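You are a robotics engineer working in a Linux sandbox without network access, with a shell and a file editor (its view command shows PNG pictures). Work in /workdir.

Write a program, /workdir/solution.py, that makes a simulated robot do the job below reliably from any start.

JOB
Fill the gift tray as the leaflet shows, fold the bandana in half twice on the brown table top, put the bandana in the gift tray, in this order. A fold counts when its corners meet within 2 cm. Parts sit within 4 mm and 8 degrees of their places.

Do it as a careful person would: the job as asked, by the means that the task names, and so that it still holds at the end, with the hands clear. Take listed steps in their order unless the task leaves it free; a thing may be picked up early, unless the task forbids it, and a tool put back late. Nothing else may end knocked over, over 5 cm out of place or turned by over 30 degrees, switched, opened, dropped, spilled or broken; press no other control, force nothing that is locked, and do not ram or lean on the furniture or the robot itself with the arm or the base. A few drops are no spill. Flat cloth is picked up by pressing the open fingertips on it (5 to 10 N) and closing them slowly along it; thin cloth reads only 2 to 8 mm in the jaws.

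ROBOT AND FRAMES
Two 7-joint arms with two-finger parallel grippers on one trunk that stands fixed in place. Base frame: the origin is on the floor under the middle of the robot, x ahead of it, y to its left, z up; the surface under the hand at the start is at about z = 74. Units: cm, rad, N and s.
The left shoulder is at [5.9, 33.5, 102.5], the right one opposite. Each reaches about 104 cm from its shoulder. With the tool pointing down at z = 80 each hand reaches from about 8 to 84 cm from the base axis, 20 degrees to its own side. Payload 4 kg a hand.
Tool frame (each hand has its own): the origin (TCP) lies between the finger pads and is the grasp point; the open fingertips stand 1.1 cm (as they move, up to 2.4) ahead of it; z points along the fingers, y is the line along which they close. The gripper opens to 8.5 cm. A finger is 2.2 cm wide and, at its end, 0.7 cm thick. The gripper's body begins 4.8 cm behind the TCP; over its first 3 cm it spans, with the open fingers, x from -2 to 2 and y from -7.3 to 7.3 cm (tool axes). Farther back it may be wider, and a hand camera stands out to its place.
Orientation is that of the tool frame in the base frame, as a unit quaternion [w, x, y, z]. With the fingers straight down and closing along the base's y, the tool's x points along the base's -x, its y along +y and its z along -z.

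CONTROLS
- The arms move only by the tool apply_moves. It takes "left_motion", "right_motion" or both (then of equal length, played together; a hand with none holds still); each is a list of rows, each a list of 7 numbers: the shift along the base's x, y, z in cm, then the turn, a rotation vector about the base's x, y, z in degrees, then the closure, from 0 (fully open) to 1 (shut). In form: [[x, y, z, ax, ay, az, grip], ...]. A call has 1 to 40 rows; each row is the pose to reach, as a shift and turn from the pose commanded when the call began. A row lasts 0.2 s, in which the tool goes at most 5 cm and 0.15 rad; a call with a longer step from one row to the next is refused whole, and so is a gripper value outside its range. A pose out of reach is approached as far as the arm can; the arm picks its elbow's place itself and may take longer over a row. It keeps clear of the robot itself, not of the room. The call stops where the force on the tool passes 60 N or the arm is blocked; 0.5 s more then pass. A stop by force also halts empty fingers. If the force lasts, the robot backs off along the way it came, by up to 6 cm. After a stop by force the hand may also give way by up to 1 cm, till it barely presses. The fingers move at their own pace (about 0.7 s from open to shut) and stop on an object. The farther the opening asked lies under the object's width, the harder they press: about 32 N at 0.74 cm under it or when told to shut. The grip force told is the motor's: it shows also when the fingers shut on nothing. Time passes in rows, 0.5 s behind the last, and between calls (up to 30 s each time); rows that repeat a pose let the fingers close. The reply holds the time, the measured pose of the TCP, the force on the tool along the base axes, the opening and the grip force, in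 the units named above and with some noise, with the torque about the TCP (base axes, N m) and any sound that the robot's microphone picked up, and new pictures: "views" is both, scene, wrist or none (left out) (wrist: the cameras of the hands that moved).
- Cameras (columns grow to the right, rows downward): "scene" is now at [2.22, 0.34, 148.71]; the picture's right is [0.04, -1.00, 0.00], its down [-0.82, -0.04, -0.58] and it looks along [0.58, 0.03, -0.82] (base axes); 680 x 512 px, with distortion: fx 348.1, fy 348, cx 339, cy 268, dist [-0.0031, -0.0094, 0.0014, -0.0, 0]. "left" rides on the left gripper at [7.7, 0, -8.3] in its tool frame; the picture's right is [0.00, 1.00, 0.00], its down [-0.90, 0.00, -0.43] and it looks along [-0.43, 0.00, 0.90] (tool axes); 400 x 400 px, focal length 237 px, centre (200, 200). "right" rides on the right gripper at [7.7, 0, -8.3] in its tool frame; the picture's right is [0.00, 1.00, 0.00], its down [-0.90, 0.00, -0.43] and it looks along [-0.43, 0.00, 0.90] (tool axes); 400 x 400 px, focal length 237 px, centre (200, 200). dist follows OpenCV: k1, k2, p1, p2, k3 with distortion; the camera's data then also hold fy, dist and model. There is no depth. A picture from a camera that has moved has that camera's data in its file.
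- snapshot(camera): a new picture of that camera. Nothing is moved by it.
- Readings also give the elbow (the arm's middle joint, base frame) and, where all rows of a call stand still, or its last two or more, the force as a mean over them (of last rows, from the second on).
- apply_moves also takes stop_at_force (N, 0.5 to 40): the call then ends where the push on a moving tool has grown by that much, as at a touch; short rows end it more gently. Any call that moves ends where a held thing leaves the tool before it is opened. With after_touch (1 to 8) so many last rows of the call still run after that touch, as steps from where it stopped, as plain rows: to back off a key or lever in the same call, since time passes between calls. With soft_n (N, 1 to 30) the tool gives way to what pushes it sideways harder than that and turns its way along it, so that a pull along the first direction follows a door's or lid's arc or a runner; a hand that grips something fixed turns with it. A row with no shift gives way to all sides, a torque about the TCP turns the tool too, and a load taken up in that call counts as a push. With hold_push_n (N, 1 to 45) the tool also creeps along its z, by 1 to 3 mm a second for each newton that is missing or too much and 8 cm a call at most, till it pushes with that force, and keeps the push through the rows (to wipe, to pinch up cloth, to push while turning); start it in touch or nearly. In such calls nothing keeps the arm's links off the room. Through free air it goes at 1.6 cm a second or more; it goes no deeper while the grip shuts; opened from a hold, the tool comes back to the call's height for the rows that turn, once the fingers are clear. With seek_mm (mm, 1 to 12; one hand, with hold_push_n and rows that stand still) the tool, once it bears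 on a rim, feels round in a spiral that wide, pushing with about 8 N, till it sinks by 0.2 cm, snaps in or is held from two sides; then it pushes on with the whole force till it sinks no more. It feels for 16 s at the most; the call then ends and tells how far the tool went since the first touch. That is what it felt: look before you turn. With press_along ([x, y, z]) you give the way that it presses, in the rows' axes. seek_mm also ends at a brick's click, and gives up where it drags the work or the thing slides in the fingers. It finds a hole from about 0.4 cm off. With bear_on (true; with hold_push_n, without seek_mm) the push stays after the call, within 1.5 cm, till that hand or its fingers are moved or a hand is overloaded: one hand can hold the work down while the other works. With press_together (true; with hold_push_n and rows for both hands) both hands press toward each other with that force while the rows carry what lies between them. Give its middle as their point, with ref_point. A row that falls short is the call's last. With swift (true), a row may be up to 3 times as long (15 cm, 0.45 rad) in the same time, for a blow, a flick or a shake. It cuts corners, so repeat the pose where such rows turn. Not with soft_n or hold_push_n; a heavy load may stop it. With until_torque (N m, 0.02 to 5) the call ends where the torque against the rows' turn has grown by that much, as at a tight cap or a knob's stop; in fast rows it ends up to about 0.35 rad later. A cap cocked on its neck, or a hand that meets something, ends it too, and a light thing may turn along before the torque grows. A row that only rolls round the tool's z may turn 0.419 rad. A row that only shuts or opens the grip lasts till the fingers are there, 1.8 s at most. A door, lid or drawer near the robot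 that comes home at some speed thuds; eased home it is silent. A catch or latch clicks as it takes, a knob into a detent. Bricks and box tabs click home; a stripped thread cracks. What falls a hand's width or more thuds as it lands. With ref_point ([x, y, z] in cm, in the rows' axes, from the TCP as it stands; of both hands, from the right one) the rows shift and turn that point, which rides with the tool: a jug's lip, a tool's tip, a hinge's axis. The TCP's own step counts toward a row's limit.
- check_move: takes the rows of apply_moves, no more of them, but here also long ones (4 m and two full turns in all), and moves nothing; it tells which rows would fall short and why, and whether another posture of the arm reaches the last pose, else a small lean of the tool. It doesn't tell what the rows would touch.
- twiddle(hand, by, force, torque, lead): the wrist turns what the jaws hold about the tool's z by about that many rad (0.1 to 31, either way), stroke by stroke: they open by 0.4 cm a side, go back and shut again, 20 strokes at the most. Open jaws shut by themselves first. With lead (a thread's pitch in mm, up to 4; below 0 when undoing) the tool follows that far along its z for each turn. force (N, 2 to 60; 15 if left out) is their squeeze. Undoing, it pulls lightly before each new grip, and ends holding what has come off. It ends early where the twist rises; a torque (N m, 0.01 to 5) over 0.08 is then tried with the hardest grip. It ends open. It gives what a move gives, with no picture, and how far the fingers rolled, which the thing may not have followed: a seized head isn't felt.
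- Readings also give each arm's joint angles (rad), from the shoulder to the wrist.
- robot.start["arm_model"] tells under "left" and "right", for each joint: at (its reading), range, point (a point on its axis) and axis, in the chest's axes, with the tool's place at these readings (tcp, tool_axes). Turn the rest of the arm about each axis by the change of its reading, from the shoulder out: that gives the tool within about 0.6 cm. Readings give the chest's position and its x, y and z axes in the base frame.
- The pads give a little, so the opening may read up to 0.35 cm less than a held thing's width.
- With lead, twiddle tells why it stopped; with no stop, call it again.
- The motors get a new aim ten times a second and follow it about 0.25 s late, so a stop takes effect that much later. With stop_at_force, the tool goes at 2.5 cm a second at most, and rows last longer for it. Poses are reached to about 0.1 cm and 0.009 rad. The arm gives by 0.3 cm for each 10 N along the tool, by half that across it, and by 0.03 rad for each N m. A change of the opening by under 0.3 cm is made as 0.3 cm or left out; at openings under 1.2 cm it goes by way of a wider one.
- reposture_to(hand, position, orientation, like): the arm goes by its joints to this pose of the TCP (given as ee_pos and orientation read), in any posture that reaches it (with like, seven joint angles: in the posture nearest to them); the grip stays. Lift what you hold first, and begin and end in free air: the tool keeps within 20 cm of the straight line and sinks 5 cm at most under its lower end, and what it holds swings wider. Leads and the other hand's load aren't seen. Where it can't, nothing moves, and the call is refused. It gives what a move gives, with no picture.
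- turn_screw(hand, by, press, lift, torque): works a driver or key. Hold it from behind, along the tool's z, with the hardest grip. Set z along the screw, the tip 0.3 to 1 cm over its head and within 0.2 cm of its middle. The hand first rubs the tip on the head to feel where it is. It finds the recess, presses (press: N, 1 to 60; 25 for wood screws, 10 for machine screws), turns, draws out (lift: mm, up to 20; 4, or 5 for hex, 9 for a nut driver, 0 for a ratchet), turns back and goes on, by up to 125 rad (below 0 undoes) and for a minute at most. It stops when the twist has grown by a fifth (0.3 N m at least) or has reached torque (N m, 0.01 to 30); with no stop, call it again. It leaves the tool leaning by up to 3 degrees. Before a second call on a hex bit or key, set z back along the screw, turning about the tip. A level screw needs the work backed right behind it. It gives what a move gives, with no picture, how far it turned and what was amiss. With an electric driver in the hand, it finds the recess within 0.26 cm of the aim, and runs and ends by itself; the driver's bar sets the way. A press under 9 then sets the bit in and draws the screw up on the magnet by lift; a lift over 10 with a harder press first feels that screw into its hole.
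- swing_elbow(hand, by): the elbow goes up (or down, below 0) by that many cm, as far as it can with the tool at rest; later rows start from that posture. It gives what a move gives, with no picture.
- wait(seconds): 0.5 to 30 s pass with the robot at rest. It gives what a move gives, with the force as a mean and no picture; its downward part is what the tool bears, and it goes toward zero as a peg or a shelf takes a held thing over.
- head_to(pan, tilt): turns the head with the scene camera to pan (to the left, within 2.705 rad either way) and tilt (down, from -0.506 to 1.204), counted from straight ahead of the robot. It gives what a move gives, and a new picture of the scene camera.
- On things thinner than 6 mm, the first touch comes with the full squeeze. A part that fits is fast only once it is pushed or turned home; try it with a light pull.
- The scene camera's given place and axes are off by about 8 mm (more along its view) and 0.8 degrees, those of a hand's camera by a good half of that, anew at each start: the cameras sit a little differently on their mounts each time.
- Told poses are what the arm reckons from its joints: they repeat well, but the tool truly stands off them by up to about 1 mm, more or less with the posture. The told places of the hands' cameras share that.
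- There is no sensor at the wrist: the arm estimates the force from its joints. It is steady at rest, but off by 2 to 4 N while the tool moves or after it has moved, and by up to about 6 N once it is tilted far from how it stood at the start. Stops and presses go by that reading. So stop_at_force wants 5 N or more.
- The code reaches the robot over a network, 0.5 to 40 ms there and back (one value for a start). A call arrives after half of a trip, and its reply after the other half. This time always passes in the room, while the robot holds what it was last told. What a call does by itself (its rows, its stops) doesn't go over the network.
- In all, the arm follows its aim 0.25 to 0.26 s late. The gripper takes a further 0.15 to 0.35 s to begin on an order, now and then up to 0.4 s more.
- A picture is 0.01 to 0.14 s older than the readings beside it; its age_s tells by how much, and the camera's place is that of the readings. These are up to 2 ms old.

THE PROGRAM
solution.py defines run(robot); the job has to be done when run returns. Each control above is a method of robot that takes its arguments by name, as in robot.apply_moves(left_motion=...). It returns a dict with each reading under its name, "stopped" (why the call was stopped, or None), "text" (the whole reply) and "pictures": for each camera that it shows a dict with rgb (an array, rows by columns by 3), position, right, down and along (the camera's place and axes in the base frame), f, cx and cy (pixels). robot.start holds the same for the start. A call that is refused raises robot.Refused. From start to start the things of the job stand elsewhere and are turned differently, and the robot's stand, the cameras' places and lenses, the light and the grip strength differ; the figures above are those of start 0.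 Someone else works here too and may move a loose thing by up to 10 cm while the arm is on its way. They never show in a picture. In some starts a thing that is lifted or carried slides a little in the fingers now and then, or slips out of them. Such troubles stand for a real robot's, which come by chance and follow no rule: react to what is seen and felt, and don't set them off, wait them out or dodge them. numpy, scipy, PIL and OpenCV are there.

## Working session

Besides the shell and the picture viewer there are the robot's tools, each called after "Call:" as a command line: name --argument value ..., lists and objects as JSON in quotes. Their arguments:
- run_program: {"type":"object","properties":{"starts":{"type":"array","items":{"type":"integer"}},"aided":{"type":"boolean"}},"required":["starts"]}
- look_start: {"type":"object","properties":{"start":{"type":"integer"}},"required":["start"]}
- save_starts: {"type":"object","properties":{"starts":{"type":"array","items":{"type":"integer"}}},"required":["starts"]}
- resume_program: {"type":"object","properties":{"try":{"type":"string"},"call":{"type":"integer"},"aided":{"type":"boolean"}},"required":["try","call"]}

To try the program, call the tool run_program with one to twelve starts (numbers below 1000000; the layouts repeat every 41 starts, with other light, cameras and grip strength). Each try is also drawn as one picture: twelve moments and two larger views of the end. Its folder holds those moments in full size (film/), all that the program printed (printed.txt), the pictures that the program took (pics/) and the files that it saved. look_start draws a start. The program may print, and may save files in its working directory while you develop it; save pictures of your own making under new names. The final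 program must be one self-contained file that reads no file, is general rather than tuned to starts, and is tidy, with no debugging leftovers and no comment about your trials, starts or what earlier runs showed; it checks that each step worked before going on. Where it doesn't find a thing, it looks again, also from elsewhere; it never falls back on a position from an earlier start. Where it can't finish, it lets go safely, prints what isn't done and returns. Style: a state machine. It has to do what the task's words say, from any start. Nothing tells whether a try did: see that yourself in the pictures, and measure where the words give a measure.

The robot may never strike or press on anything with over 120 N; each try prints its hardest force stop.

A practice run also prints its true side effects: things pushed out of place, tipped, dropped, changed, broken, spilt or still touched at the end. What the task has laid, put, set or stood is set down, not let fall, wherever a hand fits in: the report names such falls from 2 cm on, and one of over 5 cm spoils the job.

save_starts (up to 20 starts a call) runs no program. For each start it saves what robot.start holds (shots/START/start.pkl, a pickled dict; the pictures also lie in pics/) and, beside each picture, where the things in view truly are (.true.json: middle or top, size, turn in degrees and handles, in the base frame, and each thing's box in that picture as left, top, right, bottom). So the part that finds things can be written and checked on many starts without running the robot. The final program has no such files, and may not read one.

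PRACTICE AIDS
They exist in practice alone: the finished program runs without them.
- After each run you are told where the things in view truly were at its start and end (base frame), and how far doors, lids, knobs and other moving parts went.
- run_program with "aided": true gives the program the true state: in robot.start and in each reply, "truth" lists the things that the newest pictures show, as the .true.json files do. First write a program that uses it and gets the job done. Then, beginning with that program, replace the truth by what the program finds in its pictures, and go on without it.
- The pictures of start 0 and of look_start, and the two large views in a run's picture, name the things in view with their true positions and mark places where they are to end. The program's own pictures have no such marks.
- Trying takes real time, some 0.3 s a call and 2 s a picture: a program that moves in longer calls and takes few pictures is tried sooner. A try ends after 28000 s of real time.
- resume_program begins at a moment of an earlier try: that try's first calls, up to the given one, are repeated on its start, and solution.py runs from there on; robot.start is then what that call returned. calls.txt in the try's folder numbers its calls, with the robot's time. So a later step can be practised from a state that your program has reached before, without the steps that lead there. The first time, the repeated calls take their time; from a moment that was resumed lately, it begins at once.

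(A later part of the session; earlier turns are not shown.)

```bash
cd /workdir && grep -v -E '^  (found|askew)' runs/126_start229/calls.log | grep -v snaps | cut -c1-190 | head -230
```

```text
! job state('121_start229',38); only('divider',(80.4,-4.5,89))
STATE find_parts None 0
1 apply t85.2 r4  r[12] [74.98 -6.59 89.95] F[-0.4, 0.1, 0.8] w4.32 g0.1 q[0.3 0.9 0.2] 
  confirm divider 100 0.88 [-0.  0. -0.]
STATE fetch_tray None 0
STATE next_part None 0
STATE take_part divider 0
STATE push_part divider 0
3 apply t90.3 r14  r[10] [89.35 -5.96 80.91] F[0.5, -1.9, -0.7] w0.0 g28.4 q[0.2 0.3 0.3] 
4 apply t92.8 r18 stop_at_force=9 r[10] [89.36 -5.96 77.01] F[-0.5, -0.7, 3.8] w0.0 g28.2 q[0.1 0.2 0.3] 
5 apply t96.6 r24 stop_at_force=12 r[16] [81.98 -7.87 76.84] F[-1.1, 0.4, 1.5] w0.0 g28.2 q[-0.  -0.   0.3] 
6 apply t98.2 r27  r[5] [82.88 -7.57 83.79] F[-1.0, -1.8, -1.0] w0.0 g28.4 q[0.1 0.1 0.3] 
! pushed divider [89.39 -5.98 76.89] [81.98 -7.87 76.84] [42.67 14.29]
STATE take_part divider 1
7 apply t100.3 r30  r[8] [73.67 -1.72 89.97] F[0.4, -0.5, 0.0] w0.0 g28.9 q[0.3 1.  0.2] 
  confirm divider 128 1.0 [ 0.    0.   -0.01]
STATE push_part divider 1
9 apply t105.3 r40  r[8] [77.29 10.49 81.15] F[0.7, -0.1, -0.6] w0.0 g28.7 q[ 0.4  0.7 -0.4] 
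10 apply t107.8 r43 stop_at_force=9 r[10] [77.37 10.48 77.12] F[-1.7, -2.0, 1.7] w0.0 g28.0 q[ 0.4  0.7 -0.4] 
11 apply t110.5 r47 stop_at_force=12 r[11] [82.35  9.97 77.23] F[-1.1, -1.5, 4.8] w0.0 g28.5 q[ 0.4  0.9 -0.5] 
12 apply t112.3 r50  r[5] [81.42 10.1  84.12] F[-0.2, -1.3, 0.1] w0.0 g28.8 q[ 0.4  1.  -0.5] 
! pushed divider [77.29 10.5  77.12] [82.35  9.97 77.23] [25.92 15.11]
STATE take_part divider 2
13 apply t114.4 r54  r[8] [80.02 -2.1  88.7 ] F[-0.2, -2.0, 0.6] w0.0 g28.0 q[0.3 0.7 0.2] 
  confirm divider 83 0.98 [ 0.  0. -0.]
STATE push_part divider 2
15 apply t120.1 r62  r[10] [83.78 -8.49 81.11] F[-0.3, -2.9, 1.2] w0.0 g27.4 q[ 0.3  0.6 -0.3] 
16 apply t122.4 r64 stop_at_force=9 r[9] [83.85 -8.41 77.11] F[1.2, -1.5, 0.9] w0.0 g28.1 q[ 0.3  0.6 -0.2] 
17 apply t124.3 r67 stop_at_force=12 r[7] [80.73 -7.71 77.1 ] F[0.3, -0.7, -2.3] w0.0 g28.3 q[ 0.3  0.5 -0.2] 
18 apply t125.8 r68  r[5] [81.63 -7.91 84.11] F[0.8, -1.0, 0.3] w0.0 g28.7 q[ 0.3  0.6 -0.3] 
! pushed divider [83.82 -8.46 77.12] [80.73 -7.71 77.1 ] [28.31  9.93]
STATE take_part divider 3
19 apply t128.1 r72  r[9] [76.6  -0.62 89.98] F[-0.9, -0.3, -0.3] w0.0 g28.1 q[0.3 1.1 0.1] 
  confirm divider 110 1.0 [ 0.  0. -0.]
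STATE push_part divider 3
21 apply t133.9 r81  r[11] [80.42 10.62 80.94] F[2.0, -1.2, 0.5] w0.0 g27.9 q[ 0.2  0.2 -0.5] 
22 apply t136.2 r83 stop_at_force=9 r[9] [80.44 10.69 77.03] F[1.4, -0.2, 0.7] w0.0 g28.1 q[ 0.2  0.2 -0.4] 
23 apply t138.9 r88 stop_at_force=12 r[11] [85.21  8.77 77.15] F[-1.1, -0.8, 4.0] w0.0 g28.1 q[ 0.2  0.3 -0.4] 
24 apply t140.6 r90  r[5] [84.23  9.2  83.95] F[-0.2, -2.2, 0.2] w0.0 g28.5 q[ 0.3  0.4 -0.5] 
! pushed divider [80.4  10.67 76.98] [85.21  8.77 77.15] [39.4  21.75]
STATE take_part divider 4
25 apply t143.5 r93  r[12] [77.36 -2.69 88.8 ] F[-0.4, -0.6, -0.9] w0.0 g28.1 q[0.2 0.6 0.2] 
  confirm divider 97 1.0 [ 0.  0. -0.]
STATE push_part divider 4
27 apply t150.4 r105  r[12] [83.27 -9.23 81.06] F[-1.7, -1.7, 0.3] w0.0 g28.7 q[ 0.3  0.6 -0.4] 
28 apply t152.7 r108 stop_at_force=9 r[9] [83.34 -9.23 77.1 ] F[0.3, -2.8, 0.5] w0.0 g27.8 q[ 0.3  0.6 -0.4] 
29 apply t154.6 r111 stop_at_force=12 r[7] [80.37 -7.9  77.11] F[0.7, -0.4, 0.8] w0.0 g28.0 q[ 0.3  0.5 -0.4] 
30 apply t156.1 r113  r[5] [81.26 -8.41 84.11] F[-0.1, -0.9, 0.3] w0.0 g27.9 q[ 0.3  0.6 -0.5] 
! pushed divider [83.28 -9.24 77.11] [80.37 -7.9  77.11] [28.3   9.95]
STATE take_part divider 5
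31 apply t158.6 r117  r[10] [74.72  0.47 89.92] F[-0.1, -1.4, 0.5] w0.0 g28.4 q[0.2 1.  0.1] 
  confirm divider 122 0.98 [ 0.    0.   -0.01]
STATE push_part divider 5
33 apply t165.1 r128  r[13] [83.14 10.42 80.97] F[-0.2, -0.8, 1.7] w0.0 g28.2 q[ 0.3  0.3 -0.7] 
34 apply t167.6 r132 stop_at_force=9 r[10] [83.12 10.38 76.94] F[1.4, -1.1, 1.5] w0.0 g28.1 q[ 0.3  0.3 -0.7] 
35 apply t169.5 r135 stop_at_force=12 r[7] [85.84  8.85 77.05] F[-1.0, -1.3, 1.7] w0.0 g28.0 q[ 0.3  0.3 -0.7] 
36 apply t171.0 r137  r[5] [84.94  9.31 83.94] F[1.4, -2.7, 1.4] w0.0 g28.2 q[ 0.3  0.4 -0.7] 
! pushed divider [83.1  10.42 76.93] [85.84  8.85 77.05] [39.94 20.72]
STATE take_part divider 6
37 apply t174.1 r142  r[13] [79.76 -4.1  88.73] F[0.3, -1.2, 2.2] w0.0 g27.9 q[0.2 0.7 0.1] 
  plan divider 9.1 [4.36 2.09 1.8 ] lean [16.97 24.74] [16.97 24.74] yaw 236 236
39 apply t177.8 r148  r[10] [79.43 -5.3  82.75] F[0.3, -0.1, 0.7] w5.24 g0.0 q[-0.2  0.8  0.9] 
  confirm divider 87 0.97 [-0.01  0.05 -0.01]
41 apply t178.5 r149  r[1] [80.53 -4.11 80.44] F[0.7, -1.5, 1.7] w5.24 g0.0 q[-0.2  0.8  0.9] 
42 apply t181.0 r152 stop_at_force=7 r[10] [81.3  -2.4  76.42] F[0.1, -0.9, 2.1] w5.24 g0.1 q[-0.2  0.8  0.9] 
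43 apply t182.3 r154  r[1] [81.28 -2.43 76.54] F[0.8, -2.0, 4.2] w3.6 g38.1 q[-0.2  0.8  0.9] 
  take [-0.14  0.01 -0.27] width 3.6 38.1
  held 33 1.0 [ 0.   -0.11  0.03] [-0.42 -0.02  0.58]
45 apply t183.3 r156  r[2] [81.26 -2.33 77.92] F[-0.6, -1.9, 0.2] w3.6 g38.2 q[-0.2  0.8  0.9] 
STATE turn_part_over divider 0
46 apply t184.8 r158  r[5] [81.27 -2.4  91.96] F[0.5, -1.3, -0.1] w3.6 g37.6 q[-0.2  1.1  0.8] 
  held 33 1.0 [-0.  0.  0.] [-0.02 -0.    0.01]
48 apply t191.6 r169  r[28] [45.54 -1.86 91.84] F[-0.6, -2.9, 0.2] w3.6 g38.1 q[-1.3 -0.7  0.1] 
49 apply t195.7 r176  l[18] [42.63  7.72 92.05] F[-1.4, -3.7, 0.8] w5.24 g0.1 q[-0.1  1.5  1.6] 
50 apply t198.0 r180  l[9] [42.71  1.67 91.98] F[-2.0, -2.6, 0.3] w5.24 g0.1 q[-0.1  1.5  1.6] 
51 apply t199.6 r181  l[1] [42.7   1.74 91.88] F[-1.9, -2.1, 0.6] w3.6 g37.9 q[-0.1  1.5  1.6] 
52 apply t200.7 r183  r[1] [45.5  -1.79 91.82] F[-0.7, -1.3, 0.1] w5.16 g0.0 q[-1.3 -0.7  0.1] 
53 apply t203.0 r187  r[6] [42.17 -7.83 91.76] F[1.0, -2.4, -1.8] w5.16 g0.0 q[-1.3 -0.5  0.5] 
! handed over divider 3.6 [-1.4, -3.0, 0.6]
STATE take_part divider 7
54 apply t203.7 r188  r[1] [42.17 -7.83 91.75] F[1.0, -2.4, -1.7] w5.16 g0.0 q[-1.3 -0.5  0.5] 
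55 repos t212.5 r197 hand=righ[-0.43  0.33  0.84  1.71 -0.26  1.22  0.29] 
  plan divider 0.4 [-2.2   0.    3.46] lean [0. 0.] [0. 0.] yaw 180 162
56 apply t217.8 r204  r[18] [ 52.27  -0.05 100.81] F[-0.1, -0.5, -1.8] w2.76 g0.1 q[ 0.2  1.4 -0.6] 
58 apply t218.5 r206  r[1] [52.19  0.01 97.73] F[1.0, -0.2, 2.1] w2.76 g0.1 q[ 0.2  1.4 -0.5] 
59 apply t220.5 r208 stop_at_force=7 r[10] [52.27  0.06 95.49] F[-0.2, -0.2, 1.5] w2.76 g0.1 q[ 0.2  1.3 -0.5] stopped in row 8 (right hand): the force on the tool changed by as much as was 
  take [0.07 0.06 1.83] width 2.76 0.1
60 apply t222.0 r209  r[1] [52.21  0.07 95.4 ] F[0.0, -0.4, 1.0] w2.76 g0.1 q[ 0.2  1.3 -0.5] 
61 apply t223.7 r211  r[6] [ 52.19   0.07 102.42] F[-0.8, -0.3, -0.7] w2.76 g0.0 q[ 0.2  1.5 -0.5] 
STATE take_part divider 8
  plan divider 0.4 [-2.2   0.    3.46] lean [0. 0.] [0. 0.] yaw 180 162
62 apply t225.1 r213  r[2] [ 52.18  -0.02 100.67] F[-1.4, -0.2, 1.9] w2.76 g0.0 q[ 0.2  1.4 -0.5] 
64 apply t225.9 r215  r[1] [52.2   0.03 97.62] F[1.3, -0.8, 1.0] w2.76 g0.1 q[ 0.2  1.4 -0.5] 
65 apply t228.1 r217 stop_at_force=7 r[9] [52.27  0.03 94.95] F[0.0, 0.6, 2.0] w2.8 g0.3 q[ 0.2  1.3 -0.5] stopped in row 8 (right hand): the force on the tool changed by as much as was aske
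  take [0.07 0.03 1.29] width 2.8 0.3
66 apply t228.8 r218  r[1] [52.29  0.02 94.91] F[0.2, 0.9, 1.6] w2.8 g0.0 q[ 0.2  1.3 -0.5] 
67 apply t230.5 r219  r[6] [ 52.26   0.01 101.93] F[0.3, 0.5, -0.2] w2.76 g0.0 q[ 0.2  1.5 -0.5] 
STATE take_part divider 9
  plan divider 0.4 [-2.2   0.    3.46] lean [0. 0.] [0. 0.] yaw 180 162
68 apply t231.9 r221  r[2] [ 52.11  -0.01 100.64] F[0.6, 1.8, 2.7] w2.76 g0.0 q[ 0.2  1.4 -0.5] 
70 apply t232.6 r223  r[1] [52.22 -0.02 97.73] F[-0.2, 0.9, 0.8] w2.76 g0.0 q[ 0.2  1.4 -0.5] 
71 apply t235.0 r225 stop_at_force=7 r[10] [52.31  0.07 94.59] F[-0.7, 1.5, 3.1] w2.8 g0.1 q[ 0.2  1.3 -0.5] stopped in row 10 (right hand): the force on the tool changed by as much as was a
  take [0.11 0.07 0.93] width 2.8 0.1
72 apply t235.7 r226  r[1] [52.31  0.07 94.6 ] F[-0.8, 1.3, 2.6] w2.76 g0.3 q[ 0.2  1.3 -0.5] 
73 apply t237.4 r228  r[6] [ 52.3    0.12 101.6 ] F[-0.5, -0.7, 0.3] w2.76 g0.0 q[ 0.2  1.5 -0.6] 
STATE take_part divider 10
  plan divider 0.4 [-2.2   0.    3.46] lean [0. 0.] [0. 0.] yaw 180 162
74 apply t238.8 r230  r[2] [ 52.18  -0.   100.56] F[0.9, 0.0, 1.4] w2.76 g0.1 q[ 0.2  1.4 -0.6] 
76 apply t239.5 r232  r[1] [52.22 -0.02 97.76] F[0.2, -0.7, 0.7] w2.76 g0.1 q[ 0.2  1.4 -0.5] 
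77 apply t242.1 r234 stop_at_force=7 r[10] [52.25  0.14 94.28] F[-0.7, 0.3, 0.0] w2.76 g0.3 q[ 0.2  1.2 -0.5] stopped in row 10 (right hand): the force on the tool changed by as much as was 
  take [0.05 0.14 0.62] width 2.76 0.3
78 apply t242.8 r235  r[1] [52.25  0.11 94.28] F[-1.0, -0.3, 0.0] w2.76 g0.1 q[ 0.2  1.2 -0.5] 
79 apply t244.5 r236  r[6] [ 52.33   0.11 101.28] F[0.7, 0.4, -1.2] w2.76 g0.1 q[ 0.2  1.4 -0.6] 
STATE take_part divider 11
  plan divider 0.4 [-2.2   0.    3.46] lean [0. 0.] [0. 0.] yaw 180 162
80 apply t245.9 r238  r[2] [ 52.13   0.03 100.6 ] F[2.2, 0.5, -0.1] w2.76 g0.1 q[ 0.2  1.4 -0.6] 
82 apply t246.6 r240  r[1] [52.21  0.02 97.75] F[0.9, 0.3, 0.2] w2.76 g0.1 q[ 0.2  1.4 -0.6] 
83 apply t249.1 r243 stop_at_force=7 r[10] [52.27  0.16 93.89] F[-0.9, 0.8, 5.8] w2.8 g0.6 q[ 0.1  1.2 -0.5] 
84 apply t250.4 r245  r[1] [52.29  0.09 93.78] F[-0.6, 0.6, 3.0] w1.24 g38.4 q[ 0.1  1.2 -0.5] 
  take [0.07 0.16 0.23] width 1.24 38.4
  held 20 0.69 [-0.17 -0.09  0.  ] [-0.12  0.   -0.45]
86 apply t251.6 r247  l[1] [42.72  1.86 91.04] F[-0.2, -3.7, 1.3] w5.28 g0.1 q[-0.1  1.5  1.5] 
87 apply t253.3 r249  l[6] [42.76 13.95 91.13] F[-0.8, -4.6, 1.6] w5.28 g0.1 q[0.  1.6 1.4] 
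88 apply t254.0 r250  l[1] [42.71 13.82 94.01] F[-1.4, -3.2, 0.2] w5.28 g0.1 q[0.  1.6 1.4] 
89 repos t258.0 r254 hand=left[-0.41  0.34  0.88  1.71 -0.28  1.22  0.32] 
90 apply t258.9 r255  r[2] [52.18 -0.04 95.12] F[-0.8, -0.6, 0.3] w1.2 g37.7 q[ 0.2  1.3 -0.6] 
STATE seat_part divider 0
91 apply t261.2 r258  r[9] [ 66.68 -31.09  90.61] F[2.9, 0.1, 1.7] w1.2 g37.4 q[ 0.2  1.3 -0.2] 
  held 25 0.77 [0.04 0.   0.  ] [ 0.12 -0.    0.48]
  host 45 0.74 [ 0.01 -0.02 -0.02] [ 0.01 -0.01  0.09]
93 apply t262.6 r261  r[4] [ 68.87 -24.22  84.62] F[0.0, -0.8, -1.2] w1.2 g37.6 q[ 0.2  1.2 -0.4] 
94 apply t266.1 r266 stop_at_force=18 r[22] [ 68.91 -24.21  82.64] F[-0.4, 0.6, 2.3] w1.2 g37.7 q[ 0.2  1.1 -0.3] stopped in row 15 (right hand): the force on the tool changed by as much as 
  level 2.0 [-0.4, 0.6, 2.3]
95 apply t267.7 r269  r[5] [ 66.63 -31.02  91.09] F[0.3, 1.1, 1.1] w1.2 g37.8 q[ 0.2  1.3 -0.2] 
  held 28 0.8 [0.09 0.01 0.  ] [-0.13  0.    0.59]
  host 46 1.0 [ 0.06  0.02 -0.02] [ 0.01 -0.01 -0.29]
97 apply t269.3 r272  r[5] [ 66.68 -30.95  83.58] F[-0.4, -0.7, 0.1] w1.2 g37.7 q[ 0.2  1.1 -0.2] 
98 apply t271.1 r275 stop_at_force=6 r[6] [ 66.7  -31.01  81.83] F[-0.3, -0.6, 0.5] w1.2 g37.5 q[ 0.2  1.2 -0.2] 
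99 apply t279.6 r289 stop_at_force=14 r[40] [ 66.93 -30.98  80.96] F[0.3, 1.3, 4.5] w1.2 g37.9 q[ 0.2  1.2 -0.2] 
100 apply t287.1 r300 stop_at_force=14 r[35] [ 67.15 -31.17  80.9 ] F[-1.9, 1.2, 10.0] w1.2 g38.2 q[ 0.2  1.1 -0.2] 
101 apply t288.3 r302 stop_at_force=6 r[12] [ 67.14 -31.16  80.92] F[-0.5, 0.8, 1.9] w1.2 g37.6 q[ 0.2  1.1 -0.2] stopped in row 3 (right hand): the force on the tool changed by as much as w
  seat divider 2.39 [-0.5, 0.8, 1.9]
! rim divider 0 2.39
102 apply t289.8 r304  r[5] [ 66.77 -31.08  85.05] F[-0.2, 2.3, -2.9] w1.2 g38.2 q[ 0.2  1.1 -0.2] 
103 apply t291.3 r306  r[5] [ 68.86 -24.21  85.12] F[0.5, 1.1, -2.4] w1.2 g37.6 q[ 0.2  1.2 -0.3] 
104 apply t295.5 r311 stop_at_force=18 r[22] [ 68.97 -24.22  82.27] F[1.1, -0.7, 2.2] w1.2 g37.8 q[ 0.2  1.2 -0.4] stopped in row 18 (right hand): the force on the tool changed by as much as
  level 1.14 [1.1, -0.7, 2.2]
105 apply t297.0 r313  r[5] [ 66.57 -31.05  91.57] F[-1.3, 1.2, -2.0] w1.2 g38.1 q[ 0.2  1.3 -0.2] 
  held 22 0.7 [-0.24  0.05 -0.  ] [ 0.05 -0.    0.09]
  host 27 0.42 [-0.19  0.06 -0.  ] [-0.   -0.01 -0.11]
seat_part: the tray is not where it was
! seat_part divider the tray is not where it was
Traceback (most recent call last):
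  File "solution.py", line 2236, in run
    state = state() if self.attempt < MOST_ATTEMPTS else self.give_up()
            ~~~~~^^
  File "solution.py", line 2287, in seat_part
    return self.check_part if self.handler.seat() else self.set_part_down
                              ~~~~~~~~~~~~~~~~~^^
  File "solution.py", line 1623, in seat
    raise Trouble(f'the {host.name} is not where it was')
<run_path>.Trouble: the tray is not where it was
STATE recover divider 0
107 apply t298.4 r316  r[4] [ 62.34 -36.71  97.92] F[0.0, 0.3, -2.1] w1.2 g38.0 q[ 0.2  1.4 -0.2] 
  confirm tray 17 0.17 [-0.31 -0.95 -0.  ]
109 apply t301.2 r320  r[7] [ 62.29 -36.73 103.97] F[-0.3, -2.3, 0.5] w1.2 g37.7 q[ 0.4  1.6 -0.9] 
  confirm tray 15 0.17 [-0.27  0.22 -0.  ]
111 apply t303.0 r323  r[5] [ 62.3  -36.76  88.93] F[0.4, -1.0, -0.6] w1.2 g37.6 q[ 0.4  1.1 -0.8] 
  held 14 0.51 [0. 0. 0.] [0. 0. 0.]
113 apply t306.6 r328  r[12] [ 63.57 -19.99  81.26] F[1.0, 0.4, -1.1] w1.2 g38.0 q[ 0.1  1.  -0.2] 
114 apply t307.8 r329 stop_at_force=6 r[13] [ 63.61 -19.98  81.21] F[1.1, -0.5, -0.1] w1.2 g37.3 q[ 0.1  1.  -0.2] stopped in row 3 (right hand): the force on the tool changed by as much as 
! set down divider [ 61. -20.  74.] 2.52
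115 apply t308.9 r330  r[1] [ 63.59 -20.01  81.21] F[1.5, -1.1, 0.0] w2.76 g0.0 q[ 0.1  1.  -0.2] 
116 apply t310.6 r331  r[6] [ 63.58 -20.02  88.22] F[-0.3, -0.2, -0.9] w2.76 g0.1 q[ 0.1  1.2 -0.2] 
117 repos t311.3 r332 hand=lef[-0.41  0.34  0.88  1.71 -0.28  1.22  0.32] 
118 apply t312.4 r333  r[3] [ 63.54 -19.99  94.02] F[0.9, 0.1, -1.1] w2.76 g0.1 q[ 0.1  1.3 -0.2] 
119 repos t315.2 r336 hand=rig[-0.41  0.34  0.86  1.72 -0.27  1.21  0.3 ] 
120 apply t318.1 r338  r[11] [ 57.15 -41.47  98.03] F[-0.1, -0.7, 0.1] w2.76 g0.0 q[ 0.7  1.3 -0.6] 
  confirm tray 83 1.0 [-0.02 -0.01 -0.01]
STATE find_parts divider 0
STATE fetch_tray divider 0
STATE next_part divider 0
STATE take_part divider 12
  plan divider 0.4 [-2.2   0.    3.46] lean [0. 0.] [ 0. -0.] yaw 180 153
122 apply t321.3 r341  r[11] [ 63.15 -20.04  84.47] F[-0.4, 1.2, 0.3] w2.76 g0.1 q[0.4 1.1 0. ] 
  confirm divider 111 1.0 [-0.18 -0.01 -0.01]
  confirm green 81 0.99 [-0.06  0.03 -0.  ]
124 apply t322.3 r342  r[1] [ 62.99 -19.98  81.49] F[1.8, -0.5, -0.5] w2.76 g0.1 q[0.4 1.  0. ] 
125 apply t324.8 r344 stop_at_force=7 r[10] [ 63.07 -19.98  77.43] F[-0.5, -2.9, 0.2] w2.76 g0.0 q[0.4 0.9 0. ] 
126 apply t325.9 r345  r[1] [ 63.04 -20.02  77.38] F[0.1, -1.5, 0.1] w1.2 g38.0 q[0.4 0.9 0. ] 
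  take [ 0.05  0.02 -0.02] width 1.2 38.0
  held 42 1.0 [ 0.12 -0.03 -0.  ] [-0.07  0.    0.  ]
128 apply t326.8 r347  r[2] [ 63.03 -20.02  78.97] F[2.3, -2.4, -0.2] w1.2 g38.1 q[0.4 1.  0. ] 
STATE seat_part divider 1
129 apply t329.1 r349  r[8] [ 62.16 -36.44  90.4 ] F[1.5, 1.3, 0.8] w1.2 g38.0 q[ 0.5  1.2 -0.1] 
  held 41 1.0 [-0.01  0.05  0.  ] [-0.07 -0.    0.05]
  host 43 1.0 [-0.01 -0.   -0.02] [ 0.01 -0.02 -0.01]
131 apply t330.7 r352  r[5] [ 65.41 -29.95  84.31] F[-0.2, 1.6, -0.1] w1.2 g37.5 q[ 0.5  1.1 -0.3] 
132 apply t335.5 r357 stop_at_force=18 r[21] [ 65.53 -30.04  80.66] F[-0.9, 1.1, -0.3] w1.2 g37.9 q[ 0.5  1.1 -0.2] stopped in row 21 (right hand): the force on the tool changed by as much a
  level 0.28 [-0.9, 1.1, -0.3]
133 apply t337.0 r359  r[5] [ 62.08 -36.34  90.62] F[2.1, -1.5, 1.9] w1.2 g37.8 q[ 0.5  1.2 -0.2] 
  held 41 1.0 [ 0. -0.  0.] [-0.16  0.    0.04]
  host 45 1.0 [ 0.02  0.01 -0.  ] [ 0. -0. -0.]
135 apply t338.6 r361  r[5] [ 62.14 -36.33  83.22] F[-1.1, -1.1, 2.6] w1.2 g38.0 q[ 0.5  1.  -0.1] 
136 apply t340.3 r363 stop_at_force=6 r[6] [ 62.21 -36.34  81.37] F[1.3, -1.0, 0.6] w1.2 g37.3 q[ 0.5  1.1 -0.1] 
137 apply t349.0 r370 stop_at_force=14 r[40] [ 62.52 -36.53  80.54] F[1.2, 0.2, 0.4] w1.2 g38.0 q[ 0.5  1.1 -0.1] 
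138 apply t356.6 r380 stop_at_force=14 r[35] [ 62.51 -36.51  80.05] F[1.5, -0.6, 1.5] w1.2 g38.2 q[ 0.5  1.  -0.1] 
139 apply t359.2 r383 stop_at_force=6 r[10] [ 62.54 -36.49  78.07] F[0.7, -0.3, 0.8] w1.2 g38.0 q[ 0.4  0.9 -0.1] stopped in row 10 (right hand): the force on the tool changed by as much as 
  seat divider -0.04 [0.7, -0.3, 0.8]
140 apply t360.5 r384  r[1] [ 62.54 -36.49  78.06] F[0.5, -0.4, 0.8] w2.28 g0.0 q[ 0.4  0.9 -0.1] 
141 apply t362.2 r385  r[6] [ 62.53 -36.53  85.02] F[1.4, 0.9, -0.1] w2.28 g0.1 q[ 0.5  1.1 -0.1] 
STATE check_part divider 0
142 apply t365.5 r388  r[14] [ 60.53 -35.47  91.39] F[-0.7, -1.0, 0.1] w2.28 g0.1 q[0.1 1.1 1.2] 
  confirm tray 101 1.0 [ 0.16  0.02 -0.01]
  confirm divider 79 0.99 [-0.08 -0.14  0.01]
  sits divider [-0.   -0.16  0.01] 0.1
! END insert -8.59 31.34 -0.40 yellow 2.70 -15.35 -2.60 green 8.00 -10.94 -2.60 blue -1.21 -10.85 -2.60 pink 8.38 -16.38 -2.60 pot -17.99 -14.80 -2.60 gold ring -6.12 -16.44 -4.20 silver rin
```

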